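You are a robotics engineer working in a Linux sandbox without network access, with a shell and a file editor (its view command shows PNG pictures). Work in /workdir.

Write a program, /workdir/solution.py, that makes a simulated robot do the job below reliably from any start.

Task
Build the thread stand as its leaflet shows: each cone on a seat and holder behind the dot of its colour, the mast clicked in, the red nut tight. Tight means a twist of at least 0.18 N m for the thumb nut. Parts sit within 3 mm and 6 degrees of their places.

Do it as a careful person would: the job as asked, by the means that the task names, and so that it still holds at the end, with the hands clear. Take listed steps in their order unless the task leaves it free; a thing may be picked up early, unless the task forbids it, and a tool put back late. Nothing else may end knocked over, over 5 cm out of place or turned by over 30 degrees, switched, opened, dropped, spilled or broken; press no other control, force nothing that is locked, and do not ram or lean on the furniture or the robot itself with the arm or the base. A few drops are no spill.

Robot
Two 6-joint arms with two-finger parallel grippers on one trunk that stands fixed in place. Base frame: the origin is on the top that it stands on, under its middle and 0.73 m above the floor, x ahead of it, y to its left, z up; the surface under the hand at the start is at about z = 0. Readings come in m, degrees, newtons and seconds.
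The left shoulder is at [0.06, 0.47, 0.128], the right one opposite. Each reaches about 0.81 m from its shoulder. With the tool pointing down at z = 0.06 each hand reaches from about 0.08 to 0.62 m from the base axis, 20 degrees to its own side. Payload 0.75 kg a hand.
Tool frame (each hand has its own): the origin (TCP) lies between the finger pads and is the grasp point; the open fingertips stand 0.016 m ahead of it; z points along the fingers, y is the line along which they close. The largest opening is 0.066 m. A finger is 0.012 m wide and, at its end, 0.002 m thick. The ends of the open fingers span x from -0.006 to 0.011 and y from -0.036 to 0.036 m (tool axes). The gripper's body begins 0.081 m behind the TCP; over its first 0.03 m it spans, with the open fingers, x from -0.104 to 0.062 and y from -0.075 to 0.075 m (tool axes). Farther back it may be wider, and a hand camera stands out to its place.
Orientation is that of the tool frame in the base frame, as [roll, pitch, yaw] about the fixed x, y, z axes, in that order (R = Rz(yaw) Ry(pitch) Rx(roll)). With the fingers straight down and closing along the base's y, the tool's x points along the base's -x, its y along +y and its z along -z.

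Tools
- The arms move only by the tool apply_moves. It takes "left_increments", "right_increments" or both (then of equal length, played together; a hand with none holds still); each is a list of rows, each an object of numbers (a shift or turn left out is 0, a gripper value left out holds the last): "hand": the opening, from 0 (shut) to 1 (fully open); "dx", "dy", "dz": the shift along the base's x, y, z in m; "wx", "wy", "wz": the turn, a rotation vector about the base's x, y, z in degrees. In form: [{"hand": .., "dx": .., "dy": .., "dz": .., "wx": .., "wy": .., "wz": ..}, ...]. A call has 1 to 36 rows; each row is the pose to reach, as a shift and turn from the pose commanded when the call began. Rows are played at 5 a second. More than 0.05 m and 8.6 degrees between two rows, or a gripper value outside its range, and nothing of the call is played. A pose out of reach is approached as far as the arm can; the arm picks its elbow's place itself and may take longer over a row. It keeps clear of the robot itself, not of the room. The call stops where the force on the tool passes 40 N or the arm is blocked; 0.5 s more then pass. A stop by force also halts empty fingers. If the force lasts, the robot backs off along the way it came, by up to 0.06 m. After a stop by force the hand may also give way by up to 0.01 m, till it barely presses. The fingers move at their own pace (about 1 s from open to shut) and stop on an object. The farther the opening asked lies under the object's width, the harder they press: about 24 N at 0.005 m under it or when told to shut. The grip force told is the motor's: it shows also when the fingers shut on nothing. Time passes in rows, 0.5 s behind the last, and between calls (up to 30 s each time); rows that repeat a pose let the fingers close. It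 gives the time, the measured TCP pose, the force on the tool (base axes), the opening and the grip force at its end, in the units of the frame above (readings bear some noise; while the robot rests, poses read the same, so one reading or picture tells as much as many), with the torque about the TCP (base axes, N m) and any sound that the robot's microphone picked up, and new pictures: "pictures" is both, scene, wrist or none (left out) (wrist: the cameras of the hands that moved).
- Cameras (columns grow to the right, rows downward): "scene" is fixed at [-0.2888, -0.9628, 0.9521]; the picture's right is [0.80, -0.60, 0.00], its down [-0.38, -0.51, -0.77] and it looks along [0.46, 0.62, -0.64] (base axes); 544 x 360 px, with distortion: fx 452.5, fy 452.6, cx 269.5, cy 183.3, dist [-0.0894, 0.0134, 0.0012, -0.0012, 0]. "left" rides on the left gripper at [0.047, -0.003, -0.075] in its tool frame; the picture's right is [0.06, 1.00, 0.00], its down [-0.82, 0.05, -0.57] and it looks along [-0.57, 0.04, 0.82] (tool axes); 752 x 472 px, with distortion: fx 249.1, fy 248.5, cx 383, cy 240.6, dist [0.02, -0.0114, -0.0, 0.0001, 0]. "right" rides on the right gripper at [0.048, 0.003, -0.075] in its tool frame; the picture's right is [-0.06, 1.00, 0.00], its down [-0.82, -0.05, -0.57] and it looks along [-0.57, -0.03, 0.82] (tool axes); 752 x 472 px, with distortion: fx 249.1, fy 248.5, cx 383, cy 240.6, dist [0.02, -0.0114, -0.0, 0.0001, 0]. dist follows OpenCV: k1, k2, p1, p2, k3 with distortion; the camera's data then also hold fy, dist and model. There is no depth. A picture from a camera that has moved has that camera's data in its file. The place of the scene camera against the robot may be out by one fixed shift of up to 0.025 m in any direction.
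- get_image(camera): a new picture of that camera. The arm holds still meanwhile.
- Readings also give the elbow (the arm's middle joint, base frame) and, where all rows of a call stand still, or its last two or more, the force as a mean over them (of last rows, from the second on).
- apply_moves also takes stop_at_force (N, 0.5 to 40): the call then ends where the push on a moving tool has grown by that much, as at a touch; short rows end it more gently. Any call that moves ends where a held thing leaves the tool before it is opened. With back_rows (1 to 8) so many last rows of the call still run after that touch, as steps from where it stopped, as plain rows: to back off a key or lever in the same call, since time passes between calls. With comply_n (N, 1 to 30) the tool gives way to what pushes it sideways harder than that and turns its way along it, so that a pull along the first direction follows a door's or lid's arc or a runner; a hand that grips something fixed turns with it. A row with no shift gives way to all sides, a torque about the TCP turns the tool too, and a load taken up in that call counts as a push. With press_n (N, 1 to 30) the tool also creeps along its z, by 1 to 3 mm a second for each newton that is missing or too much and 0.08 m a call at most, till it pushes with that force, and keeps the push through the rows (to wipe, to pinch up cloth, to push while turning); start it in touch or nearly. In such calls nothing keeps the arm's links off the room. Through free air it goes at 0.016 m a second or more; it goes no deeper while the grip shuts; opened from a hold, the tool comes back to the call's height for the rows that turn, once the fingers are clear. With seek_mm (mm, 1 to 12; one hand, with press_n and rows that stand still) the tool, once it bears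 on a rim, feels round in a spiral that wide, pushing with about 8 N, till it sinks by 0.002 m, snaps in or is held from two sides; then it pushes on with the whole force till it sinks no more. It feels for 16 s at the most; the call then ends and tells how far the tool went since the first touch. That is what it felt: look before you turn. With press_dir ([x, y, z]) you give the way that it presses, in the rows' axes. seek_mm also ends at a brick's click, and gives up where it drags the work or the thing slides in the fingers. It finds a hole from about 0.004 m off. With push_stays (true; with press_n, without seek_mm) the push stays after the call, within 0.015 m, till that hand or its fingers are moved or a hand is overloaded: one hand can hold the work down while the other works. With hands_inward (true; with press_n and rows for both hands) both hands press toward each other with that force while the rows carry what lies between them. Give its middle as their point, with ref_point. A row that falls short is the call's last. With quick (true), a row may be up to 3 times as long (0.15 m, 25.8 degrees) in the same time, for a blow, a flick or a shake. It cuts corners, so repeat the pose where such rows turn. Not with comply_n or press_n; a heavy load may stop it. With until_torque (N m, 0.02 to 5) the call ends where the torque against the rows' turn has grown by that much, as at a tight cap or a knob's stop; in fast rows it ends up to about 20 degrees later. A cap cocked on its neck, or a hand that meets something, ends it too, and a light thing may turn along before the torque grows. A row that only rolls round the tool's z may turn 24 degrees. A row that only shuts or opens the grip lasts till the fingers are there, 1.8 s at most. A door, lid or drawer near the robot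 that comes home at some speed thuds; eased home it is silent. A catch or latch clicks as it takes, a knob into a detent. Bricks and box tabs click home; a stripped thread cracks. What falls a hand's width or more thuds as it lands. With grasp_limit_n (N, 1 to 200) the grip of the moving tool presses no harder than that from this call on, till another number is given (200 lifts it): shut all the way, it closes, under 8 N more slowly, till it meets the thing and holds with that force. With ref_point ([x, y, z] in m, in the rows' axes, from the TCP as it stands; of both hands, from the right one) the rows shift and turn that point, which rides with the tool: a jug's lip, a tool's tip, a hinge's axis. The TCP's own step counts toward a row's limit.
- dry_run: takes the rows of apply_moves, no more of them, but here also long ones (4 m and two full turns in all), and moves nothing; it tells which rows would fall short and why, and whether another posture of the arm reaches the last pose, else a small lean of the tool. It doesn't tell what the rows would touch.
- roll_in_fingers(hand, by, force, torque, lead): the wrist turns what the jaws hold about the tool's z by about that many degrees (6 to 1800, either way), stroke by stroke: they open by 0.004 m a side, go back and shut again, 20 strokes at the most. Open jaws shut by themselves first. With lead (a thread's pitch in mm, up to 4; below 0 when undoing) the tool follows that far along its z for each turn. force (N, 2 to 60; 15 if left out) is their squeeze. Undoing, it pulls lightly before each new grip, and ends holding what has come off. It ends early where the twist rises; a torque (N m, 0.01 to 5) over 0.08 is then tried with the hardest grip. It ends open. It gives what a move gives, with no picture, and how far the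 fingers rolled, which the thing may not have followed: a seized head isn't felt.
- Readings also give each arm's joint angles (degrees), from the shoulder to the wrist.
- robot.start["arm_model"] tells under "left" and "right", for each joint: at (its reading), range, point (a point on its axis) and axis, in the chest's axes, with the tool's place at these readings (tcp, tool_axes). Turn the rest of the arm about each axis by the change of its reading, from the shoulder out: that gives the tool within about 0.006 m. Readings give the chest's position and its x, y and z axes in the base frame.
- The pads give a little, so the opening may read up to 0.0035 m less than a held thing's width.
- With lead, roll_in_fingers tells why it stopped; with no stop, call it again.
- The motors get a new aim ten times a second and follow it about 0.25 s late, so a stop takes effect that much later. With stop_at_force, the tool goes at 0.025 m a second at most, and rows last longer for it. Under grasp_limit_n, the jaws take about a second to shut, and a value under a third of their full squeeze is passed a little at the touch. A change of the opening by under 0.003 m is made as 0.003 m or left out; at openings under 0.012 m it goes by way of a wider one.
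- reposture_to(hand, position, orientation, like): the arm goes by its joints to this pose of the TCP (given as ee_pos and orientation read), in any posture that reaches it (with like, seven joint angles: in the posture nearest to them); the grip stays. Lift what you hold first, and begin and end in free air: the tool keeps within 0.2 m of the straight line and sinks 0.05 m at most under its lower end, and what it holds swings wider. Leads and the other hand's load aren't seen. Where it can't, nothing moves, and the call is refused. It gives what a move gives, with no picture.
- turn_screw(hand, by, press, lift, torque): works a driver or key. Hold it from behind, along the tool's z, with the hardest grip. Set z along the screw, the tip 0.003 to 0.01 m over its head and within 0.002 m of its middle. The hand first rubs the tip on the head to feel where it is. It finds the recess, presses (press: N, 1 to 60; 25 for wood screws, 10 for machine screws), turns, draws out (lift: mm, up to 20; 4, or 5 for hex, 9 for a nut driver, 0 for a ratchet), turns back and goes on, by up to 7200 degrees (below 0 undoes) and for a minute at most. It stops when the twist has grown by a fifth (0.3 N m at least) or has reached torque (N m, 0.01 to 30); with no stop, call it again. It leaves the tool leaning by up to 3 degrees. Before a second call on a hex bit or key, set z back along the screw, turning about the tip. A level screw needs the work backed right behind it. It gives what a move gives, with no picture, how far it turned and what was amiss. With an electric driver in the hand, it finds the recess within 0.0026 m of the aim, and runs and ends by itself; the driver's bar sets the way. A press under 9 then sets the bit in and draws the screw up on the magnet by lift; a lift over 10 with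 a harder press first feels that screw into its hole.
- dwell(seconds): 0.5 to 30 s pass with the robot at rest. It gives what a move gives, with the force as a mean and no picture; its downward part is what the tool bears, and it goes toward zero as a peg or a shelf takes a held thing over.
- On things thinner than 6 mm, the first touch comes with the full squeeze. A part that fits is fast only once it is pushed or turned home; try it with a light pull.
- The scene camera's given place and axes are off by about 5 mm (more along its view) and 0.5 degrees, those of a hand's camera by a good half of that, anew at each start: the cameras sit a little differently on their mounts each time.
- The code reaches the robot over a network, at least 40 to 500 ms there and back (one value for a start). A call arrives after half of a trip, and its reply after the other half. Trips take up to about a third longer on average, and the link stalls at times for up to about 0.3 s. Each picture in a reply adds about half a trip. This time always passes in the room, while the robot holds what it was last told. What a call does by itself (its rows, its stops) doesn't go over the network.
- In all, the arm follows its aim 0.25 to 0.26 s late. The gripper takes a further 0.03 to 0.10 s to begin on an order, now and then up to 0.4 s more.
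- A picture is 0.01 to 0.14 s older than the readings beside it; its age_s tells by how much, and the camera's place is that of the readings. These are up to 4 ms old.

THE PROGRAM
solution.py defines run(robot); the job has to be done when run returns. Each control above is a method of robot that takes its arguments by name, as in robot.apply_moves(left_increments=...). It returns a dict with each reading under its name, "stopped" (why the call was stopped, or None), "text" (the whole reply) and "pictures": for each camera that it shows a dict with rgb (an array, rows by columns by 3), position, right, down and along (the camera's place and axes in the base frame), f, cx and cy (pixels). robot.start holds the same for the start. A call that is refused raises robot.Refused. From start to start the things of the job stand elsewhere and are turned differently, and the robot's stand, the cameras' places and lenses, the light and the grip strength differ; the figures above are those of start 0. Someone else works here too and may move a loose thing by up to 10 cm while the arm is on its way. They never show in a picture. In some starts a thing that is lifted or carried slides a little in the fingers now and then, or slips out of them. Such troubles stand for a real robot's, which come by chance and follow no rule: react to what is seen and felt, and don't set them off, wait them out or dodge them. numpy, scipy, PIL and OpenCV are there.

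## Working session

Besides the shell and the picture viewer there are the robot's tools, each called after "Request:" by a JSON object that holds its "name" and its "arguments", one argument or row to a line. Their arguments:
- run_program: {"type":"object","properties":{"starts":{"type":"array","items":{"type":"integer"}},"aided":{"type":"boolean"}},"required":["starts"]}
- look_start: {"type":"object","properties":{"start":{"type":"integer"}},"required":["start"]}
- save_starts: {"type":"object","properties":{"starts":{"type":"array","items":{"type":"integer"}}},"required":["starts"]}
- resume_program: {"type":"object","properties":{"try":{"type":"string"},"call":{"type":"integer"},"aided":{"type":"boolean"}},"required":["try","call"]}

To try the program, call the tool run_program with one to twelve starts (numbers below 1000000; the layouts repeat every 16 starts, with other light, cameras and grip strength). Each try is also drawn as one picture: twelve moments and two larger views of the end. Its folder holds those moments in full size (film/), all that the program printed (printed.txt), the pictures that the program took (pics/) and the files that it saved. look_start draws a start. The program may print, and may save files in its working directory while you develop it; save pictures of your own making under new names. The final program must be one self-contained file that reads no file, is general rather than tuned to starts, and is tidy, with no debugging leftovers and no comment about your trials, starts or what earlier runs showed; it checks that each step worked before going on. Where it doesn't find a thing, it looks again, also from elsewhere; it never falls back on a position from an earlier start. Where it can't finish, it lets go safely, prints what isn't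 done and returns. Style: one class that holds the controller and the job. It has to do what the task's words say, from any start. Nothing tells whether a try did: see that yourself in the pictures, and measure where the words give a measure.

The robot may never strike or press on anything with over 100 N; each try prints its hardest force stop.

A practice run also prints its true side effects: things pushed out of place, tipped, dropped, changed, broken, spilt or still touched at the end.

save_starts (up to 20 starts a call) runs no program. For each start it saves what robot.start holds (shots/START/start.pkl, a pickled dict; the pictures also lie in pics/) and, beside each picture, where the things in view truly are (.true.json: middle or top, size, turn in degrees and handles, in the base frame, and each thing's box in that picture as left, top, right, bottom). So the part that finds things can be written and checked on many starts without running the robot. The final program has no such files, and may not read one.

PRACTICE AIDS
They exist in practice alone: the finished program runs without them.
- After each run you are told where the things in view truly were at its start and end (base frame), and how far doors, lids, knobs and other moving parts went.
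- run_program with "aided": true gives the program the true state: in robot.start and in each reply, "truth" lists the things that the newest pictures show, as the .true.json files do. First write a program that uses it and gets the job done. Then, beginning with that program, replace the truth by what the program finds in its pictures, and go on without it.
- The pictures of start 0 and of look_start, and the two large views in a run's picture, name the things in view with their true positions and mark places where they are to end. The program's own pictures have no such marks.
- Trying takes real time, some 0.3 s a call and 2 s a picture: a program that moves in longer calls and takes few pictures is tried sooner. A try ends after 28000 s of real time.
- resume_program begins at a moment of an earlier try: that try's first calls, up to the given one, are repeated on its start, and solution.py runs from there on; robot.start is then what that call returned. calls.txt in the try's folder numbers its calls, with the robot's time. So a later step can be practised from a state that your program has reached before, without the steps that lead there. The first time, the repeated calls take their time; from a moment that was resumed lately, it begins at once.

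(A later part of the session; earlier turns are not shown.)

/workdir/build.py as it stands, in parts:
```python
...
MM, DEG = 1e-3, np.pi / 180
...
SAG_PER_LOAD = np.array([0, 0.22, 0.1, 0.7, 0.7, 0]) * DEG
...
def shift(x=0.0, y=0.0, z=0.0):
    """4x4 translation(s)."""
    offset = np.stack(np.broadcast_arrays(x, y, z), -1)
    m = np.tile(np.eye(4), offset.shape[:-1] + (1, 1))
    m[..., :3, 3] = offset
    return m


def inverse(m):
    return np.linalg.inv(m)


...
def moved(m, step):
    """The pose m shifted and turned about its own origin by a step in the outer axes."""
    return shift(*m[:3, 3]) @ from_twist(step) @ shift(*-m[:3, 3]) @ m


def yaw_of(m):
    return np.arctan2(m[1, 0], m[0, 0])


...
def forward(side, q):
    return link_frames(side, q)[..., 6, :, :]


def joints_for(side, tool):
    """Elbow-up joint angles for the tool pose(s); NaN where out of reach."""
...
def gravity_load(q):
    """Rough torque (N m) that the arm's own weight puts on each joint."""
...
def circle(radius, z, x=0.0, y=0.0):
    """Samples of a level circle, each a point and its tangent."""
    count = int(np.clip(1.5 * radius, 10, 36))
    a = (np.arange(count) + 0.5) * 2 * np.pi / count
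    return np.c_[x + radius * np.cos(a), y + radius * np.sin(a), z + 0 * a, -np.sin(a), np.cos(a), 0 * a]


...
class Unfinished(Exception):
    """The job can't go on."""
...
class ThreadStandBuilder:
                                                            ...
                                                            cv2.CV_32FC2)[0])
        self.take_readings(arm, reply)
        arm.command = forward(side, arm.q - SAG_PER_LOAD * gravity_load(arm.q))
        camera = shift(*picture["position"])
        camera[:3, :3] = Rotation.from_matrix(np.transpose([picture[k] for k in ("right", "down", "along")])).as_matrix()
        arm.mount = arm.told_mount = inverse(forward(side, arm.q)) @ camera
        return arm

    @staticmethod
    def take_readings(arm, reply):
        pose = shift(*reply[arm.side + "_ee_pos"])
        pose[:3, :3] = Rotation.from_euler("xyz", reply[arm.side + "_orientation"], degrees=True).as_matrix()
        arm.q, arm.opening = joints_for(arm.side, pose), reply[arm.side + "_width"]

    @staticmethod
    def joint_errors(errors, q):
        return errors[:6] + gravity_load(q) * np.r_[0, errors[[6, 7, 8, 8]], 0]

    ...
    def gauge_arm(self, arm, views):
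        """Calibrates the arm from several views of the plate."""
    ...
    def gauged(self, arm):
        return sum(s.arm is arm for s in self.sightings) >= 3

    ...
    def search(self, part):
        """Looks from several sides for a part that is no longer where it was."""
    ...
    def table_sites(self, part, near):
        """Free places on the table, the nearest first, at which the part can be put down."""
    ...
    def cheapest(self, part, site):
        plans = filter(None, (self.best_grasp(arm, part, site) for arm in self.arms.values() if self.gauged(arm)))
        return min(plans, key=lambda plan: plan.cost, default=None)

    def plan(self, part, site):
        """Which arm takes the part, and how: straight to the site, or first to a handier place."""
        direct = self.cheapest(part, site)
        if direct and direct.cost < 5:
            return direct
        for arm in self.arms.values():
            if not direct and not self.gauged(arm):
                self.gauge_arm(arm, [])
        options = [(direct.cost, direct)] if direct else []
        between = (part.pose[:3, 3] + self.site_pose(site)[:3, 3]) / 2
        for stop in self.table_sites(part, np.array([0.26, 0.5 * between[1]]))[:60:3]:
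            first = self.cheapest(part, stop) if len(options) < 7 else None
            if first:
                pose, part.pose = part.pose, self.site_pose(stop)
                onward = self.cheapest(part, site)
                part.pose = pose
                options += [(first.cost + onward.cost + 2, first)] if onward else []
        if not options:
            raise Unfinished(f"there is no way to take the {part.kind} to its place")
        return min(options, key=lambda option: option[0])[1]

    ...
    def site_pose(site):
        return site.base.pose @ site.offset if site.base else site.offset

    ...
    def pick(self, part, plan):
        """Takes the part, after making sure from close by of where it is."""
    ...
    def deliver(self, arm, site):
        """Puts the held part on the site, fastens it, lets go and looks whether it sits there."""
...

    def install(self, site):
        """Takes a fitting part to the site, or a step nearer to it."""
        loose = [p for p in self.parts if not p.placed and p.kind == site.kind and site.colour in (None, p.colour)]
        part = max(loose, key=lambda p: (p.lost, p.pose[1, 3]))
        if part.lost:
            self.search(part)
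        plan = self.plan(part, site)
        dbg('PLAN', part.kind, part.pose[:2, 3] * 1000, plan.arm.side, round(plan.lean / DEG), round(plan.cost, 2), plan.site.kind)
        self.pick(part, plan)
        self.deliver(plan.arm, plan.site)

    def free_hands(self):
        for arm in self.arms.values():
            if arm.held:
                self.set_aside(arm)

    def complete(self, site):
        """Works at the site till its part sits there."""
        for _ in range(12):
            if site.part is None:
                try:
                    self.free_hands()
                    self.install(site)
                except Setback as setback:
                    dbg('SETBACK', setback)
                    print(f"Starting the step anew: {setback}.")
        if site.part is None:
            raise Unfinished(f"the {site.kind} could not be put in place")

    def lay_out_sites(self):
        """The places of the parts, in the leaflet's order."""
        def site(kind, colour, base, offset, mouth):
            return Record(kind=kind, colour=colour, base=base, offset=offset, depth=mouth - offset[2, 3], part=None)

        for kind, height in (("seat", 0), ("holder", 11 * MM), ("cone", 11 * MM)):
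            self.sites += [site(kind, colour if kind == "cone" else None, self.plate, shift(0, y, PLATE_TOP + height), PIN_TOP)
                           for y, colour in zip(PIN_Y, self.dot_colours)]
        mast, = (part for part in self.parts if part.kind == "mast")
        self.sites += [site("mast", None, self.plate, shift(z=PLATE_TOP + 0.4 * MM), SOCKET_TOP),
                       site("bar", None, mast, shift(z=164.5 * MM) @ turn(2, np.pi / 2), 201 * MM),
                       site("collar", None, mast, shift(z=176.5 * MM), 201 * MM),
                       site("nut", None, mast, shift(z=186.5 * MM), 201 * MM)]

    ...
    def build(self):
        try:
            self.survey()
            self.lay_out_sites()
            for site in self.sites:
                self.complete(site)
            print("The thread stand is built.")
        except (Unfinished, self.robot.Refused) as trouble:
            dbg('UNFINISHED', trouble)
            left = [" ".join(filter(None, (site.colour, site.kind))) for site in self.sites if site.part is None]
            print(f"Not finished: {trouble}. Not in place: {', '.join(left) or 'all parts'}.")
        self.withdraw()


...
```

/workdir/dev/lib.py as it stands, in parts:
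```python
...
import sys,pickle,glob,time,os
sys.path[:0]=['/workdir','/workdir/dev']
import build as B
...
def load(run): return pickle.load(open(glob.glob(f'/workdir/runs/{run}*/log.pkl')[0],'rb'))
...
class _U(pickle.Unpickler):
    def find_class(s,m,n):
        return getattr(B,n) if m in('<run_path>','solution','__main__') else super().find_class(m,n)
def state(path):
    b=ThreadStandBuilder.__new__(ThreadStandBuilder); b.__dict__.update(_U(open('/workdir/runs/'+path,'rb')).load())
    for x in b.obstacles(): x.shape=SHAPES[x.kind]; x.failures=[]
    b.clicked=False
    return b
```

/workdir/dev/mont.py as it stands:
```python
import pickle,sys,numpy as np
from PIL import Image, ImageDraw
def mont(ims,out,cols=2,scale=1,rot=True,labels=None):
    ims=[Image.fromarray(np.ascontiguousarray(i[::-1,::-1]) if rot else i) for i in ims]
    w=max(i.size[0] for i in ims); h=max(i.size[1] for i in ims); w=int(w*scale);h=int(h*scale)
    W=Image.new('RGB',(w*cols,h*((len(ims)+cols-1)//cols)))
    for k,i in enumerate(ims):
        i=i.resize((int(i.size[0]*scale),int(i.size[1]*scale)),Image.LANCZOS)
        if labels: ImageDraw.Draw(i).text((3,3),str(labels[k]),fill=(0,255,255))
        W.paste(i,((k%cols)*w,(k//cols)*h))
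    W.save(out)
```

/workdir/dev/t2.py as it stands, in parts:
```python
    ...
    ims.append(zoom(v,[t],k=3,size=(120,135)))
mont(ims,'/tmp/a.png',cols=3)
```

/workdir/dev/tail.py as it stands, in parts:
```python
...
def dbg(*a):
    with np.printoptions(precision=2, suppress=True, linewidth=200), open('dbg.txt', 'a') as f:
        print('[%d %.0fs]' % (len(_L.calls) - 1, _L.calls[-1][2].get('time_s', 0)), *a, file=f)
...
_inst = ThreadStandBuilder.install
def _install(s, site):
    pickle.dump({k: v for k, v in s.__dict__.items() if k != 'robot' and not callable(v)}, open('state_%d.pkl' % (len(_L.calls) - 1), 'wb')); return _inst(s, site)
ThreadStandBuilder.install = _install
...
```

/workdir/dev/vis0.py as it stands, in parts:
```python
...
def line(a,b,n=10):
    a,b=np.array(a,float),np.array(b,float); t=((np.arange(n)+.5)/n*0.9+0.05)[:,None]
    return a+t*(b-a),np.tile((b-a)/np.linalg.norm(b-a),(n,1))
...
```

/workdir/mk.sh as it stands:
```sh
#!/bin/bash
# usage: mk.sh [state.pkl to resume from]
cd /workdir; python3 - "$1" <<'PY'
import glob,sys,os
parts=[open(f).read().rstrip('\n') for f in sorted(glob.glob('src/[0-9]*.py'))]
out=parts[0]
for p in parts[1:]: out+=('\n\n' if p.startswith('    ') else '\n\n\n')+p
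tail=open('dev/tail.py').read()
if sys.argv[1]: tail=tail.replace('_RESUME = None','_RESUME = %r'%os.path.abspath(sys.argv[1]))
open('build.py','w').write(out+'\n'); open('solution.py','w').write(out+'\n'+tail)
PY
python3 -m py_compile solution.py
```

Request:
{"name": "run_program", "arguments": {
  "starts": [0,1,2,4],
  "aided": true
}}

```text
start 0: the program ran to its end; ended at 528 s after 318 calls; force stops 0; side effects: none; picture: runs/019_start0/film.png
truly, at the start (base frame, m): cone seat middle [0.259, 0.037, 0.006], turned -109.0 degrees; cone holder middle [0.243, 0.148, 0.021], turned -91.0 degrees; overlock thread cone middle [0.319, -0.448, 0.054], turned -89.0 degrees; cone seat middle [0.32, 0.205, 0.006], turned -65.0 degrees; cone holder middle [0.091, 0.028, 0.021], turned -121.0 degrees; overlock thread cone middle [0.446, -0.495, 0.054], turned 131.0 degrees; cone seat middle [0.321, 0.12, 0.006], turned -88.0 degrees; cone holder middle [0.234, -0.127, 0.021], turned -77.0 degrees; overlock thread cone middle [0.298, -0.365, 0.054], turned -76.0 degrees; cone seat middle [0.451, 0.229, 0.006], turned -130.0 degrees; cone holder middle [0.166, -0.04, 0.021], turned -100.0 degrees; overlock thread cone middle [0.414, -0.407, 0.054], turned -101.0 degrees; thread guide bar middle [0.428, -0.148, 0.006], turned 84.0 degrees; brass collar middle [0.151, -0.152, 0.005], turned 99.0 degrees; square mast middle [0.113, -0.301, 0.111], turned -122.0 degrees; thumb nut middle [0.255, -0.219, 0.008], turned -46.0 degrees
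truly, at the end (base frame, m): cone seat middle [0.36, -0.264, 0.018], turned -154.0 degrees; cone holder middle [0.36, 0.005, 0.044], turned -91.0 degrees; overlock thread cone middle [0.361, 0.004, 0.077], turned -58.0 degrees; cone seat middle [0.36, -0.078, 0.018], turned -33.0 degrees; overlock thread cone middle [0.36, -0.08, 0.077], turned -153.0 degrees; cone seat middle [0.36, -0.182, 0.018], turned -102.0 degrees; cone holder middle [0.361, -0.264, 0.044], turned -108.0 degrees; overlock thread cone middle [0.359, -0.183, 0.077], turned -45.0 degrees; cone seat middle [0.361, 0.004, 0.018], turned -173.0 degrees; cone holder middle [0.36, -0.182, 0.044], turned -114.0 degrees; overlock thread cone middle [0.362, -0.264, 0.077], turned -71.0 degrees; thread guide bar middle [0.428, -0.148, 0.006], turned 84.0 degrees; brass collar middle [0.151, -0.152, 0.005], turned 99.0 degrees; square mast middle [0.36, -0.13, 0.113], turned -90.0 degrees; thumb nut middle [0.255, -0.219, 0.008], turned -46.0 degrees; press ram middle [0.355, 0.399, 0.054], turned -90.0 degrees
Starting the step anew: the seat is not where it was.
Not finished: there is no way to take the bar to its place. Not in place: bar, collar, nut.
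real 353 cpu 27

start 1: the program ran to its end; ended at 963 s after 472 calls; force stops 0; side effects: none; picture: runs/019_start1/film.png
truly, at the start (base frame, m): cone seat middle [0.295, 0.189, 0.006], turned -89.0 degrees; cone holder middle [0.144, 0.136, 0.021], turned -91.0 degrees; overlock thread cone middle [0.27, -0.42, 0.054], turned -107.0 degrees; cone seat middle [0.346, 0.277, 0.006], turned -93.0 degrees; cone holder middle [0.145, 0.071, 0.021], turned -91.0 degrees; overlock thread cone middle [0.399, -0.398, 0.054], turned -89.0 degrees; cone seat middle [0.426, 0.155, 0.006], turned -90.0 degrees; cone holder middle [0.254, 0.064, 0.021], turned -87.0 degrees; overlock thread cone middle [0.262, -0.284, 0.054], turned -76.0 degrees; cone seat middle [0.563, 0.199, 0.006], turned -127.0 degrees; cone holder middle [0.226, -0.052, 0.021], turned -102.0 degrees; overlock thread cone middle [0.344, -0.311, 0.054], turned -100.0 degrees; thread guide bar middle [0.322, -0.06, 0.006], turned -90.0 degrees; brass collar middle [0.116, -0.019, 0.005], turned -26.0 degrees; square mast middle [0.135, -0.192, 0.111], turned -109.0 degrees; thumb nut middle [0.258, -0.208, 0.008], turned -50.0 degrees
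truly, at the end (base frame, m): cone seat middle [0.411, -0.132, 0.018], turned -60.0 degrees; cone holder middle [0.41, 0.054, 0.044], turned -47.0 degrees; overlock thread cone middle [0.409, 0.054, 0.077], turned -47.0 degrees; cone seat middle [0.41, 0.054, 0.018], turned -95.0 degrees; overlock thread cone middle [0.41, -0.028, 0.077], turned -59.0 degrees; cone seat middle [0.41, -0.214, 0.018], turned -135.0 degrees; overlock thread cone middle [0.411, -0.131, 0.077], turned -76.0 degrees; cone seat middle [0.411, -0.028, 0.018], turned -157.0 degrees; overlock thread cone middle [0.41, -0.214, 0.077], turned -101.0 degrees; thread guide bar middle [0.41, -0.08, 0.183], turned -90.0 degrees; brass collar middle [0.41, -0.079, 0.194], turned -26.0 degrees; square mast middle [0.41, -0.08, 0.113], turned -91.0 degrees; thumb nut middle [0.41, -0.08, 0.207], turned -123.0 degrees; press ram middle [0.405, 0.449, 0.054], turned -90.0 degrees; pivot pin middle [0.405, 0.399, 0.03], turned -90.0 degrees; press lever middle [0.325, 0.46, 0.015], turned -90.0 degrees
Starting the step anew: the seat is not where it was.
The thread stand is built.
real 645 cpu 38

start 2: the program ran to its end; ended at 645 s after 333 calls; force stops 0; side effects: none; picture: runs/019_start2/film.png
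truly, at the start (base frame, m): cone seat middle [0.337, 0.098, 0.006], turned -85.0 degrees; cone holder middle [0.289, 0.21, 0.021], turned 75.0 degrees; overlock thread cone middle [0.316, -0.489, 0.054], turned -67.0 degrees; cone seat middle [0.361, 0.208, 0.006], turned -108.0 degrees; cone holder middle [0.14, 0.007, 0.021], turned -59.0 degrees; overlock thread cone middle [0.402, -0.483, 0.054], turned -88.0 degrees; cone seat middle [0.425, 0.092, 0.006], turned -95.0 degrees; cone holder middle [0.201, 0.024, 0.021], turned -94.0 degrees; overlock thread cone middle [0.306, -0.371, 0.054], turned -112.0 degrees; cone seat middle [0.578, 0.19, 0.006], turned -110.0 degrees; cone holder middle [0.217, -0.065, 0.021], turned -121.0 degrees; overlock thread cone middle [0.438, -0.394, 0.054], turned -100.0 degrees; thread guide bar middle [0.306, -0.103, 0.006], turned -90.0 degrees; brass collar middle [0.481, -0.069, 0.005], turned -151.0 degrees; square mast middle [0.149, -0.215, 0.111], turned -101.0 degrees; thumb nut middle [0.252, -0.149, 0.008], turned -84.0 degrees
truly, at the end (base frame, m): cone seat middle [0.41, -0.182, 0.018], turned -84.0 degrees; cone holder middle [0.41, 0.005, 0.044], turned 75.0 degrees; overlock thread cone middle [0.411, 0.006, 0.077], turned -5.0 degrees; cone seat middle [0.41, 0.004, 0.018], turned -135.0 degrees; overlock thread cone middle [0.411, -0.077, 0.077], turned -43.0 degrees; cone seat middle [0.409, -0.264, 0.018], turned -137.0 degrees; overlock thread cone middle [0.409, -0.181, 0.077], turned -97.0 degrees; cone seat middle [0.41, -0.078, 0.018], turned -155.0 degrees; overlock thread cone middle [0.411, -0.264, 0.077], turned -70.0 degrees; thread guide bar middle [0.41, -0.13, 0.183], turned -89.0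 degrees; brass collar middle [0.481, -0.069, 0.005], turned -151.0 degrees; square mast middle [0.41, -0.13, 0.113], turned -179.0 degrees; thumb nut middle [0.252, -0.149, 0.008], turned -84.0 degrees; press ram middle [0.405, 0.399, 0.054], turned -90.0 degrees; pivot pin middle [0.405, 0.349, 0.03], turned -90.0 degrees; press lever middle [0.325, 0.41, 0.015], turned -90.0 degrees
Not finished: there is no way to take the collar to its place. Not in place: collar, nut.
real 419 cpu 40

start 4: the program ran to its end; ended at 969 s after 481 calls; force stops 0; side effects: none; picture: runs/019_start4/film.png
truly, at the start (base frame, m): cone seat middle [0.322, 0.152, 0.006], turned -74.0 degrees; cone holder middle [0.105, 0.052, 0.021], turned -62.0 degrees; overlock thread cone middle [0.353, -0.45, 0.054], turned -61.0 degrees; cone seat middle [0.33, 0.25, 0.006], turned -71.0 degrees; cone holder middle [0.165, 0.107, 0.021], turned -101.0 degrees; overlock thread cone middle [0.466, -0.463, 0.054], turned -66.0 degrees; cone seat middle [0.412, 0.155, 0.006], turned -89.0 degrees; cone holder middle [0.189, 0.048, 0.021], turned -99.0 degrees; overlock thread cone middle [0.25, -0.338, 0.054], turned -56.0 degrees; cone seat middle [0.58, 0.214, 0.006], turned -116.0 degrees; cone holder middle [0.287, -0.039, 0.021], turned -121.0 degrees; overlock thread cone middle [0.42, -0.351, 0.054], turned -109.0 degrees; thread guide bar middle [0.164, -0.103, 0.006], turned -3.0 degrees; brass collar middle [0.161, -0.034, 0.005], turned -34.0 degrees; square mast middle [0.16, -0.218, 0.111], turned -96.0 degrees; thumb nut middle [0.296, -0.22, 0.008], turned -96.0 degrees
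truly, at the end (base frame, m): cone seat middle [0.41, -0.132, 0.018], turned 158.0 degrees; overlock thread cone middle [0.41, 0.056, 0.077], turned -32.0 degrees; cone seat middle [0.41, 0.054, 0.018], turned -88.0 degrees; cone holder middle [0.41, 0.055, 0.044], turned -86.0 degrees; overlock thread cone middle [0.41, -0.028, 0.077], turned -7.0 degrees; cone seat middle [0.411, -0.214, 0.018], turned -167.0 degrees; overlock thread cone middle [0.409, -0.132, 0.077], turned -41.0 degrees; cone seat middle [0.41, -0.027, 0.018], turned -161.0 degrees; cone holder middle [0.41, -0.214, 0.044], turned -152.0 degrees; overlock thread cone middle [0.409, -0.214, 0.077], turned -95.0 degrees; thread guide bar middle [0.41, -0.08, 0.183], turned 93.0 degrees; square mast middle [0.41, -0.08, 0.113], turned -90.0 degrees; thumb nut middle [0.41, -0.08, 0.207], turned -117.0 degrees; press ram middle [0.405, 0.449, 0.054], turned -90.0 degrees; pivot pin middle [0.405, 0.399, 0.03], turned -90.0 degrees; palm knob middle [0.26, 0.505, 0.013], turned -90.0 degrees
The thread stand is built.
real 635 cpu 34
```

```bash
cd /workdir && python3 dev/summ.py 019 && cat > dev/ed.py <<'EOF'
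def sub(f,a,b,n=1):
    f='/workdir/'+f; s=open(f).read(); assert s.count(a)>=1,(f,a); open(f,'w').write(s.replace(a,b,n))
def between(f,a,b,new):
    f='/workdir/'+f; s=open(f).read(); i=s.index(a); j=s.index(b,i) if b else len(s); open(f,'w').write(s[:i]+new+s[j:])
HD,G,S,V,A,E,F,P,H=('src/%s.py'%n for n in '00_head 10_geo 20_shapes 30_vision 40_arm 50_see 55_find 60_plan 70_handle'.split())
EOF
cd dev && python3 - <<'EOF'
from ed import *
between(P,'    def plan(','    @staticmethod\n    def site_pose','''    def part_for(self, site):
        loose = [p for p in self.parts if not p.placed and p.kind == site.kind and site.colour in (None, p.colour)]
        return max(loose, key=lambda p: (p.lost, p.pose[1, 3]))

    def foreseen(self, part, pose, site):
        """The cheapest way to take the part from this pose to the site, once the earlier sites are filled."""
        poses = [p.pose for p in self.parts]
        for earlier in itertools.takewhile(lambda s: s is not site, self.sites):
            if earlier.part is None:
                self.part_for(earlier).pose = self.site_pose(earlier)
        part.pose = pose
        plan = self.cheapest(part, site)
        for p, pose in zip(self.parts, poses):
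            p.pose = pose
        return plan

    def plan(self, part, site):
        """Which arm takes the part, and how: straight to the site, or first to a handier place."""
        direct = self.foreseen(part, part.pose, site)
        if direct and direct.cost < 5:
            return direct
        options = [(direct.cost, direct)] if direct else []
        for stop in self.table_sites(part, np.array([0.24, 0.7 * self.plate.pose[1, 3]]))[:120:3]:
            onward = self.foreseen(part, self.site_pose(stop), site) if len(options) < 7 else None
            first = onward and self.cheapest(part, stop)
            options += [(first.cost + onward.cost + 2, first)] if first else []
        if options:
            return min(options, key=lambda option: option[0])[1]
        if any(not self.gauged(arm) and self.gauge_arm(arm, []) for arm in self.arms.values()):
            return self.plan(part, site)
        raise Unfinished(f"there is no way to take the {part.kind} to its place")

''')
between(H,'    def install(','    def free_hands','''    def install(self, site, early):
        """Takes a fitting part to the site or a step nearer to it; tells whether that was the last step.

        Before the site's turn, the part is only brought out of a place where it would get hemmed in.
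        """
        part = self.part_for(site)
        if part.lost:
            self.search(part)
        plan = self.plan(part, site)
        if not (early and plan.site is site):
            dbg('PLAN', part.kind, part.pose[:2, 3] * 1000, plan.arm.side, round(plan.lean / DEG), round(plan.cost, 2), plan.site.kind)
            self.pick(part, plan)
            self.deliver(plan.arm, plan.site)
        return plan.site is site

''')
between(H,'    def complete(','    def lay_out_sites','''    def work_at(self, site, early=False):
        for _ in range(12):
            try:
                self.free_hands()
                if site.part or self.install(site, early):
                    return
            except Setback as setback:
                dbg('SETBACK', setback)
                print(f"Starting the step anew: {setback}.")
        raise Unfinished(f"the {site.kind} could not be put in place")

''')
sub(H,'''            for site in self.sites:
                self.complete(site)
''','''            for site in self.sites[:8]:
                self.work_at(site)
            for site in self.sites[12:]:
                self.work_at(site, early=True)
            for site in self.sites[8:]:
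                self.work_at(site)
''')
sub('dev/tail.py','def _install(s, site):','def _install(s, site, early):')
sub('dev/tail.py','return _inst(s, site)','return _inst(s, site, early)')
EOF
cd .. && ./mk.sh && cd dev && cat > t1.py <<'EOF'
from lib import *
def before_cones(run):
    for f in sorted(glob.glob(f'/workdir/runs/{run}/state_*.pkl'),key=lambda f:int(f.split('_')[-1][:-4])):
        b=state(f[14:])
        if b.sites[7].part: return f,b
for run in ('019_start0','019_start2','019_start1','019_start4'):
    f,b=before_cones(run); print(f,'leaflet',(inverse(b.plate.pose)@b.leaflet.pose)[:2,3]*1000,yaw_of(b.leaflet.pose)/DEG)
    for site in b.sites[12:]:
        part=b.part_for(site); t=time.time()
        try: p=b.plan(part,site); print('  ',site.kind,(inverse(b.plate.pose)@part.pose)[:2,3]*1000,p.arm.side,round(p.lean/DEG),round(p.cost,1),p.site.kind,b.site_pose(p.site)[:2,3],round(time.time()-t,1))
        except Unfinished as e: print('  ',e,(inverse(b.plate.pose)@part.pose)[:2,3]*1000,round(time.time()-t,1))
EOF
python3 t1.py
```

```text
019_start0 seL10 seL20 <70 blocked 6> <71 blocked 6> <79 blocked 5> se30 se10 <106 again 0.01 [ 1.64 -1.36 0.67]> <106 SB the seat is not where it was> <109 again 0.9 [-80.6 -1.7 -0.59]> se hoL10 ho-12 ho ho co10 co co co ma <317 placed 0.81 [-2 -3  0 -1  1  0]> UNFINISHED there is no way to take the bar to its place 

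019_start1 seL <30 again 0.91 [92.35 -0.41 1.74]> <30 SB the seat is not where it was> seL seL20 seL>t seL20>t se se-12 hoL10 ho10 <186 blocked 5> ho10 ho co30 <noplate> <noplate> co10 co co ma10 <press 20> <322 placed 0.66 [-2 -4  0 -1  1  0]> ba10 co20 nu20 <382 blocked 6> <383 blocked 6> <451 the torque grew by the amount asked; the c> <466 the torque grew by the amount asked; the c> TIGHT True 

019_start2 seL10 <51 blocked 4> seL30 se20 <79 nr> <79 nr> se30 <100 nr> <100 nr> hoL10 ho ho ho co20 <221 blocked 6> <222 blocked 5> <noplate> co10 co co ma <press 20> <312 placed 0.73 [0 0 4 0 0 0]> ba10 UNFINISHED there is no way to take the collar to its place 

019_start4 seL seL20 seL>t se30 <96 grasp [2 2 8]> se hoL10 <137 grasp [ 0 -3  1]> ho10 ho <181 grasp [1 2 3]> ho co30 <noplate> <noplate> <235 blocked 6> <236 blocked 9> <noplate> <noplate> <noplate> co10 co co ma10 <press 20> ba10 co20 nu10 <472 the torque grew by the amount asked; the c> TIGHT True 

/workdir/runs/019_start0/state_215.pkl leaflet [117. -40.] 0.016636495678880165
   mast [-246.04 -172.65] right 0 0.1 mast [ 0.36 -0.13] 0.1
   bar [ 67.88 -18.36] right 0 6.2 table [ 0.2  -0.05] 0.8
   collar [-209.96  -21.8 ] right 10 4.1 collar [ 0.11 -0.3 ] 0.2
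   nut [-105.77  -88.73] right 0 2.8 nut [ 0.11 -0.3 ] 0.1
/workdir/runs/019_start2/state_202.pkl leaflet [111.  25.] 1.4436394943063602
   mast [-261.36  -86.37] right 0 0.1 mast [ 0.42 -0.12] 0.1
   bar [-103.17   27.61] right 10 3.9 bar [ 0.16 -0.21] 0.1
   collar [71.63 61.01] right -12 4.8 table [ 0.2  -0.06] 2.1
   nut [-158.28  -19.57] right 0 3.4 nut [ 0.16 -0.21] 0.1
/workdir/runs/019_start1/state_228.pkl leaflet [ 84. -45.] -1.5310840713256106
   mast [-274.19 -111.07] right 10 0.1 mast [ 0.41 -0.08] 0.1
   bar [-87.42  20.15] right -12 4.6 table [ 0.19 -0.02] 0.9
   collar [-294.81   60.3 ] right 20 4.4 collar [ 0.14 -0.19] 0.2
   nut [-153.19 -129.46] right 20 5.3 nut [ 0.14 -0.19] 2.1
/workdir/runs/019_start4/state_216.pkl leaflet [108. -30.] -2.8195095004572193
   mast [-250.88 -138.11] right 10 0.1 mast [ 0.41 -0.08] 0.0
   bar [-246.76  -22.83] right 10 3.9 bar [ 0.16 -0.22] 0.1
   collar [-248.46   45.63] right 20 4.5 collar [ 0.16 -0.22] 0.2
   nut [-113.46 -140.19] right 10 5.2 nut [ 0.16 -0.22] 2.1
```

```bash
cd /workdir && show(){ awk -v a=$2 -v b=$3 '{n=substr($1,2)+0} n>=a&&n<=b' runs/$1/dbg.txt | cut -c1-125; echo; }; show 019_start4 88 99; show 019_start0 62 81; show 019_start1 372 392; show 019_start1 440 470
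```

```text
[88 169s] placed 0.95 [ 0.34  0.16 -0.26 -0.43 -0.21  0.  ]
[88 169s] PLAN seat [321.65 148.11] right 30 7.95 seat
[91 183s] locate seat 0.94 [-0.7  -0.54  0.47  0.03 -0.13 -0.01]
[93 186s] locate seat 0.89 [-0.07 -0.   -0.31  0.26 -0.07  0.06]
[96 189s] at grasp [ 2.09  2.38  8.13  0.41 -0.26 -0.19]
[97 191s] width 51.8
[99 194s] in hand 0.84 51 [ 0.58 -1.15 -0.66  0.13 -0.18 -0.2 ]

[63 116s] in hand 0.89 47 [-0.1  -0.01  0.35  0.02  0.38 -0.01]
[63 116s] plate [-0.02 -0.82 -0.5 ]
[63 116s] align [ 0.56  0.97 -7.17  0.06 -0.07 -0.01]
[65 118s] in hand 0.91 47 [-0.06  0.01 -0.11  0.02  0.19 -0.01]
[65 118s] plate [ 0.06 -0.74 -0.47]
[65 118s] align [-0.87 -0.02 -0.82 -0.47  0.09 -0.01]
[67 120s] mouth [ 0.5   0.31 -1.66  0.07  0.02 -0.14]
[68 122s] lowered [-0.51  0.33 -0.48  0.03 -0.12 -0.04] [11.2, -18.3, 3.7]
[69 123s] lowered [-0.46  0.54  1.9  -0.01 -0.25  0.02] [2.4, -4.8, 3.6]
[70 125s] lowered [-0.41  0.49  6.36 -0.53 -0.56  0.11] [1.0, -3.5, 5.4]
[71 126s] lowered [-0.33  0.48  6.28 -0.49 -0.42  0.06] [-11.6, 23.2, -0.6]
[74 131s] in hand 0.91 47 [-0.07 -0.01  0.05  0.    0.12 -0.  ]
[74 131s] plate [ 0.01 -0.96 -0.48]
[74 131s] align [ 0.22 -1.62 -2.03 -0.26 -0.2  -0.03]
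[76 133s] mouth [ 0.24  0.32 -0.08 -0.01  0.06 -0.02]
[77 134s] lowered [-0.48  0.13  2.41 -0.1   0.01 -0.07] [4.4, -6.8, 6.4]
[78 136s] lowered [-0.73  0.34  1.6  -0.05 -0.08  0.  ] [4.2, -8.0, 4.9]
[79 138s] lowered [-0.3  -0.11  4.79 -0.21 -0.2   0.18] [3.6, -5.5, 6.1]
[80 139s] lowered [ 0.32 -0.71  3.68 -0.39 -0.29  0.08] [-2.1, 2.4, 3.8]

[372 675s] at grasp [-0.29  0.12 -0.53  0.04 -0.15  0.16]
[373 677s] width 30.3
[375 679s] in hand 0.76 33 [ 0.3   0.03  0.33 -0.01  0.19  0.01]
[377 686s] mast 0.84 165 [-0.32  0.18  0.4   0.23 -0.04  0.16]
[379 689s] in hand 0.73 33 [-0.    0.03  0.07 -0.01  0.12  0.01]
[379 689s] align [-0.22 -0.93  3.96  0.37 -0.12  0.02]
[381 691s] mouth [-0.05 -0.23 -0.17  0.17  0.35 -0.08]
[382 693s] lowered [-0.19 -0.46  6.42  0.7  -0.66 -0.  ] [13.2, 14.0, 10.0]
[383 695s] lowered [-0.29 -0.46  6.22  0.7  -0.66 -0.  ] [-3.6, -4.9, 3.3]
[386 698s] mast 0.85 162 [ 0.05 -0.22  0.31  0.13 -0.06  0.07]
[388 701s] in hand 0.74 34 [ 0.   -0.    0.   -0.01  0.03  0.01]
[388 701s] align [ 0.25 -0.41  4.9   0.38 -0.42 -0.04]
[390 703s] in hand 0.82 34 [ 0.04 -0.01 -0.06  0.02  0.1  -0.01]
[390 703s] align [-0.36 -1.05 -1.69 -0.21 -0.01 -0.02]
[392 705s] mouth [-0.44 -0.17  0.34 -0.14 -0.18  0.03]

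[443 904s] turn 23 [413.14 -82.25 199.18] 80 [-14.6, -21.8, -4.0] 0.17 0.0306
[447 918s] turn 23 [411.85 -82.22 199.17] 80 [-12.4, -19.8, -3.0] 0.13 0.03
[451 931s] STOP apply_moves stopped in row 18 (right hand): the torque grew by the amount asked; the commanded pose is now th
[451 931s] turn 23 [413.62 -81.53 198.19] 37 [7.5, 11.4, 11.4] -0.25 0.0303
[452 932s] tight 0.09 38
[453 933s] tight 0.28 41
[454 935s] tight 0.24 44
[455 936s] tight 0.18 48
[456 937s] tight 0.13 51
[457 938s] tight 0.09 54
[458 939s] tight 0.08 57
[459 940s] tight 0.01 60
[460 941s] tight -0.05 64
[466 952s] STOP apply_moves stopped in row 3 (right hand): the torque grew by the amount asked; the commanded pose is now the
[466 952s] turn 23 [412.82 -82.48 197.79] -83 [-19.8, -14.3, -8.5] -0.25 0.0303
[467 953s] tight 0.28 -83
[468 954s] tight 0.35 -81
[468 954s] TIGHT True
```

```bash
cd /workdir/dev && cat > t1.py <<'EOF'
from lib import *
def show(run,a,b):
    C=load(run); prev=None
    for i in range(a,b+1):
        n,k,r=C[i]; side='left' if 'left_increments' in k else 'right'; rows=k[side+'_increments']; last=rows[-1]
        pose=lambda r:(lambda p:(p.__setitem__((slice(0,3),slice(0,3)),Rotation.from_euler('xyz',r[side+'_orientation'],degrees=True).as_matrix()),p)[1])(shift(*r[side+'_ee_pos']))
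        p0,p1=pose(C[i-1][2]),pose(r); q0,q1=joints_for(side,p0),joints_for(side,p1)
        inc=np.array([last.get(x,0) for x in('dx','dy','dz','wx','wy','wz')])
        dq=(joints_for(side,moved(p0,inc*[1,1,1,DEG,DEG,DEG]))-q0)/DEG
        print(i,len(rows),'cmd',inc[:3]*1000,'got',(p1-p0)[:3,3]*1000,'dq cmd',dq[1:3],'got',(q1-q0)[1:3]/DEG,'q',q1[1:3]/DEG,r['text'][:60] if 'short' in r['text'] or 'reach' in r['text'] else '')
show('019_start4',90,98); print(); show('019_start0',64,71)
EOF
python3 t1.py
```

```text
90 27 cmd [  47.09  606.28 -225.86] got [  49.6  600.8 -233. ] dq cmd [ 79.34 -59.7 ] got [ 78.39 -56.62] q [-27.76  34.57] 
91 1 cmd [0. 0. 0.] got [0.  0.2 0.1] dq cmd [0. 0.] got [-0.03  0.08] q [-27.79  34.65] 
92 5 cmd [ -4.29  -2.16 -35.63] got [ -5.7  -0.2 -32.3] dq cmd [1.85 2.85] got [1.77 2.48] q [-26.03  37.13] 
93 1 cmd [0. 0. 0.] got [ 0.  -0.2 -0.5] dq cmd [0. 0.] got [-0.03  0.16] q [-26.06  37.29] 
94 2 cmd [ 3.36 -1.05 -7.78] got [ 1.1 -0.2 -7.4] dq cmd [0.56 0.44] got [ 0.77 -0.16] q [-25.29  37.12] 
95 2 cmd [ 1.12  2.16 16.27] got [-0.1  0.  -3.5] dq cmd [-1.65  0.66] got [-0.05  0.9 ] q [-25.34  38.02] 
96 2 cmd [ 1.63  3.   12.96] got [ 2.5  2.5 10.1] dq cmd [-0.62 -0.93] got [-0.01 -1.77] q [-25.35  36.25] 
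97 2 cmd [0 0 0] got [ 0.5  0.  -0.1] dq cmd [0. 0.] got [-0.08  0.25] q [-25.43  36.51] 
98 4 cmd [-0.19 -0.47 21.55] got [-1.2 -1.4  9.3] dq cmd [-1.56 -1.07] got [-0.58 -0.9 ] q [-26.02  35.61] 

64 2 cmd [0.75 2.86 9.68] got [ 1.3  0.8 -6.5] dq cmd [-2.24  2.62] got [0.12 0.98] q [-32.74  31.41] 
65 1 cmd [0. 0. 0.] got [0.  0.  0.1] dq cmd [0. 0.] got [ 0.   -0.02] q [-32.74  31.39] 
66 2 cmd [-0.94 -0.35 -7.68] got [ -1.5   0.3 -15.3] dq cmd [-0.44  2.36] got [-0.2   3.25] q [-32.94  34.64] 
67 2 cmd [ 0.17 -2.08 12.16] got [1.1 0.2 5.8] dq cmd [-0.55 -1.05] got [-0.37 -0.32] q [-33.31  34.32] 
68 6 cmd [ -1.26   1.17 -33.56] got [ -1.1   0.  -12.8] dq cmd [2.08 2.1 ] got [-0.1   2.66] q [-33.41  36.98] 
69 4 cmd [  0.55   0.52 -13.79] got [ 0.   0.2 -4.6] dq cmd [0.87 0.88] got [-0.05  1.  ] q [-33.46  37.99] 
70 9 cmd [  1.06   0.02 -50.12] got [ -0.3  -0.1 -45.7] dq cmd [2.23 5.51] got [1.37 6.42] q [-32.09  44.4 ] 
71 2 cmd [ 1.49 -2.77  6.02] got [ 0.1  0.  -0.1] dq cmd [-0.02 -0.97] got [ 0.1  -0.19] q [-32.    44.22] 
```

```bash
cd /workdir/dev && cat > fr3.py <<'EOF'
from lib import *
def pose(r,side):
    p=shift(*r[side+'_ee_pos']); p[:3,:3]=Rotation.from_euler('xyz',r[side+'_orientation'],degrees=True).as_matrix(); return p
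def series(run,side):
    C=load(run); q=joints_for(side,pose(C[0][2],side)); cmd=forward(side,q-SAG_PER_LOAD*gravity_load(q)); cmd[:3,:3]=np.diag([-1,1,-1]); out=[]
    for i,(n,k,r) in enumerate(C[1:],1):
        if side+'_increments' not in k: continue
        if r['stopped'] or 'press_n' in k: break
        rows=k[side+'_increments']; f=lambda row:moved(cmd,np.array([row.get(x,0) for x in('dx','dy','dz','wx','wy','wz')])*[1,1,1,DEG,DEG,DEG])
        path=joints_for(side,np.array([cmd]+[f(x) for x in rows])); cmd=f(rows[-1]); q1=joints_for(side,pose(r,side))
        d=np.zeros(6)
        for j in range(6):   # size and sign of the last monotone stretch of the command
            x=path[:,j]; s=np.diff(x); s=s[np.abs(s)>1e-6]
            if len(s): kk=np.argmax(np.r_[np.sign(s[::-1])!=np.sign(s[-1]),True]); d[j]=s[::-1][:kk].sum()
        out.append((i,path[-1],q1,q1-q,d,r[side+'_grip_force']>5)); q=q1
    return out
if __name__=='__main__':
    W,Hh=400,300; ims=[]
    for run in ('019_start0','019_start2','019_start4'):
        for side,j in (('right',1),('right',2),('left',1),('left',2)):
            S_=series(run,side); im=np.full((Hh,W,3),255,np.uint8)
            for g in range(-4,5): cv2.line(im,(0,150-g*35),(W,150-g*35),(0,0,0) if g==0 else (220,220,220))
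            for i,qc,q,dq,d,hold in S_:
                if abs(dq[j])>.5*DEG and np.sign(dq[j])==np.sign(d[j]) and abs(d[j])>(3.5 if j==1 else 1.5)*DEG:
                    L=gravity_load(q)[j]; cv2.circle(im,(int(L/(10 if j==1 else 5)*W),int(150-(q[j]-qc[j])/DEG*35)),2,(255,0,0) if d[j]>0 else (0,0,255),-1)
            cv2.putText(im,f'{run} {side} j{j}',(5,15),0,.45,0); ims.append(im)
    mont(ims,'/tmp/a.png',cols=4)
EOF
python3 fr3.py
```

```text
(no output)
```

View /tmp/a.png

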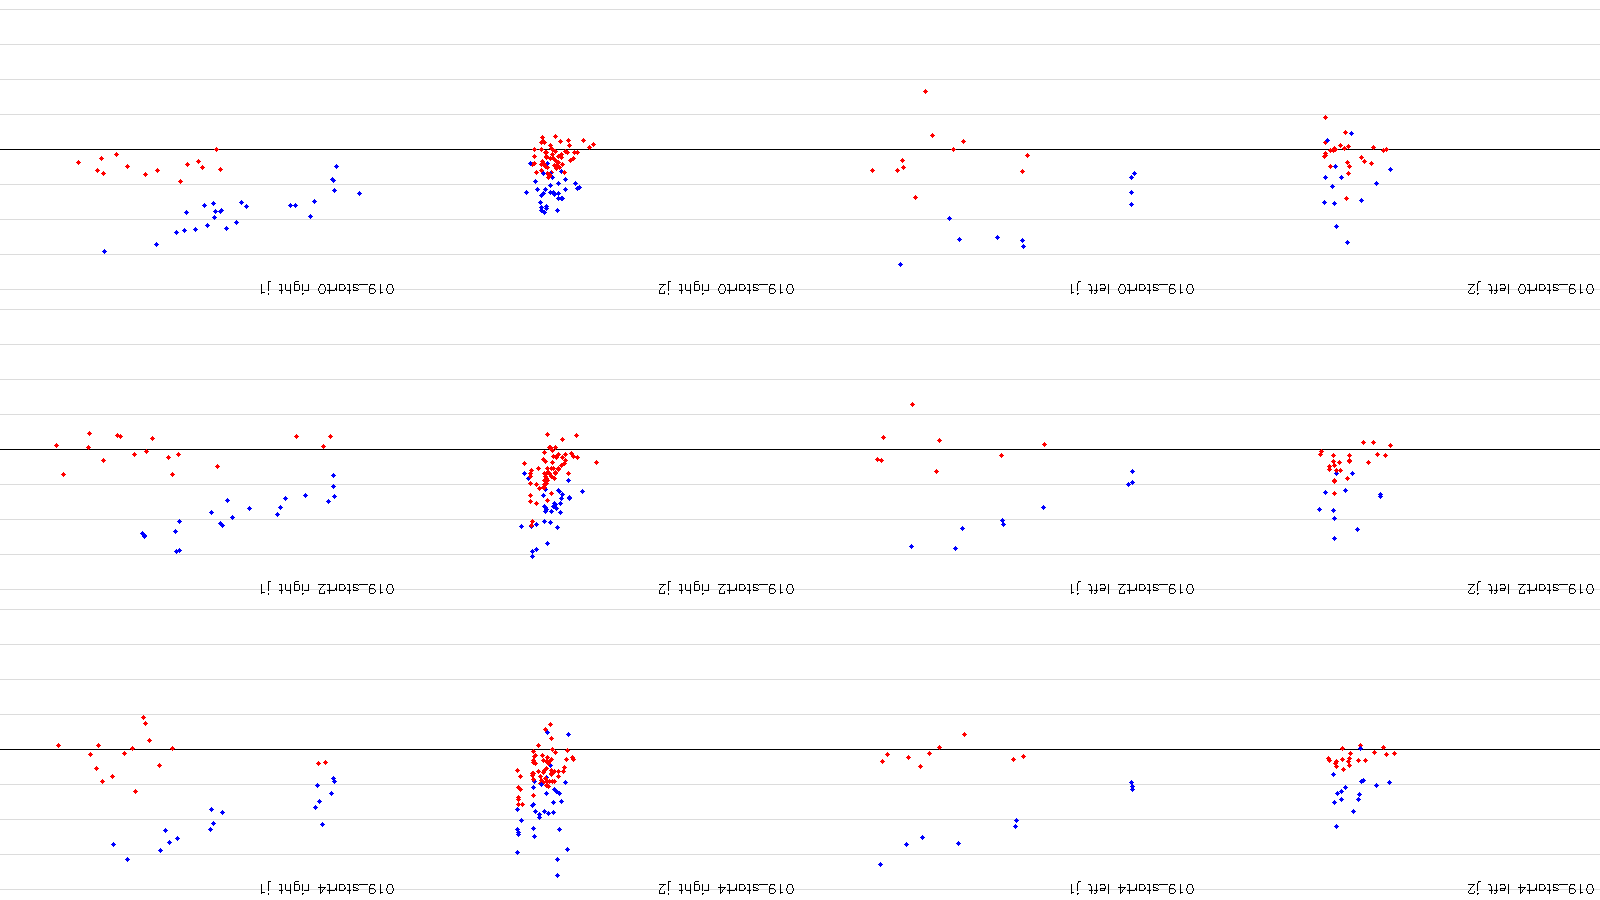

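```bash
cd /workdir/dev && cat > t1.py <<'EOF'
from fr3 import *
res=[]
for run in ('019_start0','019_start1','019_start2','019_start4','018_start0','011_start3'):
  for side in('right','left'):
    S_=series(run,side)
    if len(S_)<25: continue
    qc,q,dq,d=(np.array([s[k] for s in S_]) for k in (1,2,3,4)); cmd=forward(side,qc); L=gravity_load(q)
    # the reading of the following call, where that one stands still
    for k in range(len(S_)-1):
        if not d[k+1].any(): q[k]=q[k+1]
    use=(np.abs(dq)>.3*DEG)&(np.sign(dq)==np.sign(d))&(np.abs(d)>np.array([.5,4,1.6,.5,.6,.6])*DEG)
    def f(x):
        e=(q-joints_for(side,shift(*x[:3]*MM)@cmd))/DEG; sag,F0,F1=x[3:].reshape(3,6)
        r=e-(sag*L-np.sign(d)*(F0+F1*np.abs(L)))
        return np.r_[np.nan_to_num(r)[use],(x[3:].reshape(3,6)*np.array([[1,0,0,0,0,1],[0]*6,[1,0,.5,.3,.3,1]])).ravel(),.02*x[:3]]
    s=least_squares(f,np.zeros(21),loss='soft_l1',f_scale=.1); r=np.zeros(q.shape); r[use]=s.fun[:use.sum()]
    res.append(s.x[3:]); print(run,side,s.x[:3].round(),'sag',s.x[4:8],'F0',s.x[9:15],'F1',s.x[16:20],'rms',np.sqrt((r**2).sum(0)/use.sum(0)))
print(np.median(res,0).reshape(3,6)); print(np.abs(L).mean(0),np.abs(L).max(0))
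EOF
python3 t1.py
```

```text
019_start0 right [ 2. -0. -4.] sag [ 0.16  0.17 -4.28  0.45] F0 [ 0.15  0.48 -0.01  0.11  0.13  0.05] F1 [ 0.04  0.14 -0.04 -0.2 ] rms [0.31 0.31 0.39 0.37 0.33 0.47]
019_start0 left [ 2.  1. -4.] sag [ 0.22  0.01 -0.12  1.55] F0 [ 0.16  0.76 -1.02  0.03  0.15  0.02] F1 [ 0.07  0.45  0.01 -0.21] rms [0.25 0.49 0.7  0.5  0.41 0.35]
019_start1 right [ 1. -1. -5.] sag [ 0.2   0.11 -3.17 -0.48] F0 [ 0.08  0.38 -0.03  0.3   0.12  0.06] F1 [0.11 0.13 0.02 0.15] rms [0.19 0.22 0.31 0.48 0.34 0.27]
019_start1 left [-0.  1. -2.] sag [ 0.22  0.08  0.25 -1.11] F0 [0.15 0.37 0.59 0.04 0.14 0.14] F1 [ 0.11 -0.06 -0.1   0.12] rms [0.2  0.23 0.38 0.18 0.36 0.26]
019_start2 right [ 1. -1. -5.] sag [ 0.2   0.09  1.8  -0.31] F0 [0.21 0.42 0.14 0.13 0.26 0.18] F1 [ 0.1   0.11 -0.48 -0.37] rms [0.2  0.32 0.48 0.48 0.35 0.4 ]
019_start2 left [-0.  1. -2.] sag [ 0.23  0.06 -0.85 -0.63] F0 [0.19 0.63 1.14 0.06 0.25 0.19] F1 [ 0.08 -0.19  0.04  0.05] rms [0.14 0.42 0.52 0.25 0.43 0.29]
019_start4 right [ 1. -1. -4.] sag [ 0.23  0.09 -4.03 -0.51] F0 [ 0.19  0.53 -0.72  0.46  0.27  0.16] F1 [ 0.09  0.34 -0.12  0.1 ] rms [0.22 0.47 0.66 0.6  0.5  0.43]
019_start4 left [ 1.  1. -3.] sag [ 0.19  0.08 -1.34 -1.7 ] F0 [0.16 0.74 0.08 0.07 0.08 0.21] F1 [ 0.05  0.11  0.15 -0.52] rms [0.13 0.23 0.29 0.39 0.34 0.2 ]
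018_start0 right [ 2. -0. -3.] sag [ 0.18  0.17 -5.78  0.76] F0 [ 0.17  0.39 -0.41  0.06  0.24  0.07] F1 [0.08 0.28 1.84 0.39] rms [0.3  0.29 0.44 0.41 0.35 0.47]
018_start0 left [ 1.  1. -4.] sag [ 0.25  0.02 -1.97  0.37] F0 [ 0.15  0.56 -0.35  0.08  0.16  0.02] F1 [ 0.11  0.23  0.12 -0.14] rms [0.37 0.38 0.57 0.52 0.54 0.62]
011_start3 right [-0. -1. -2.] sag [ 0.2   0.09 -0.31  0.67] F0 [0.22 0.58 0.14 0.19 0.15 0.09] F1 [ 0.09  0.06 -0.06 -0.16] rms [0.15 0.15 0.19 0.25 0.23 0.33]
[[ 0.    0.2   0.09 -1.34 -0.31  0.  ]
 [ 0.16  0.53 -0.01  0.08  0.15  0.09]
 [ 0.    0.09  0.13  0.01 -0.14  0.  ]]
[0.   4.96 2.98 0.02 0.03 0.  ] [0.   7.64 3.33 0.1  0.27 0.  ]
```

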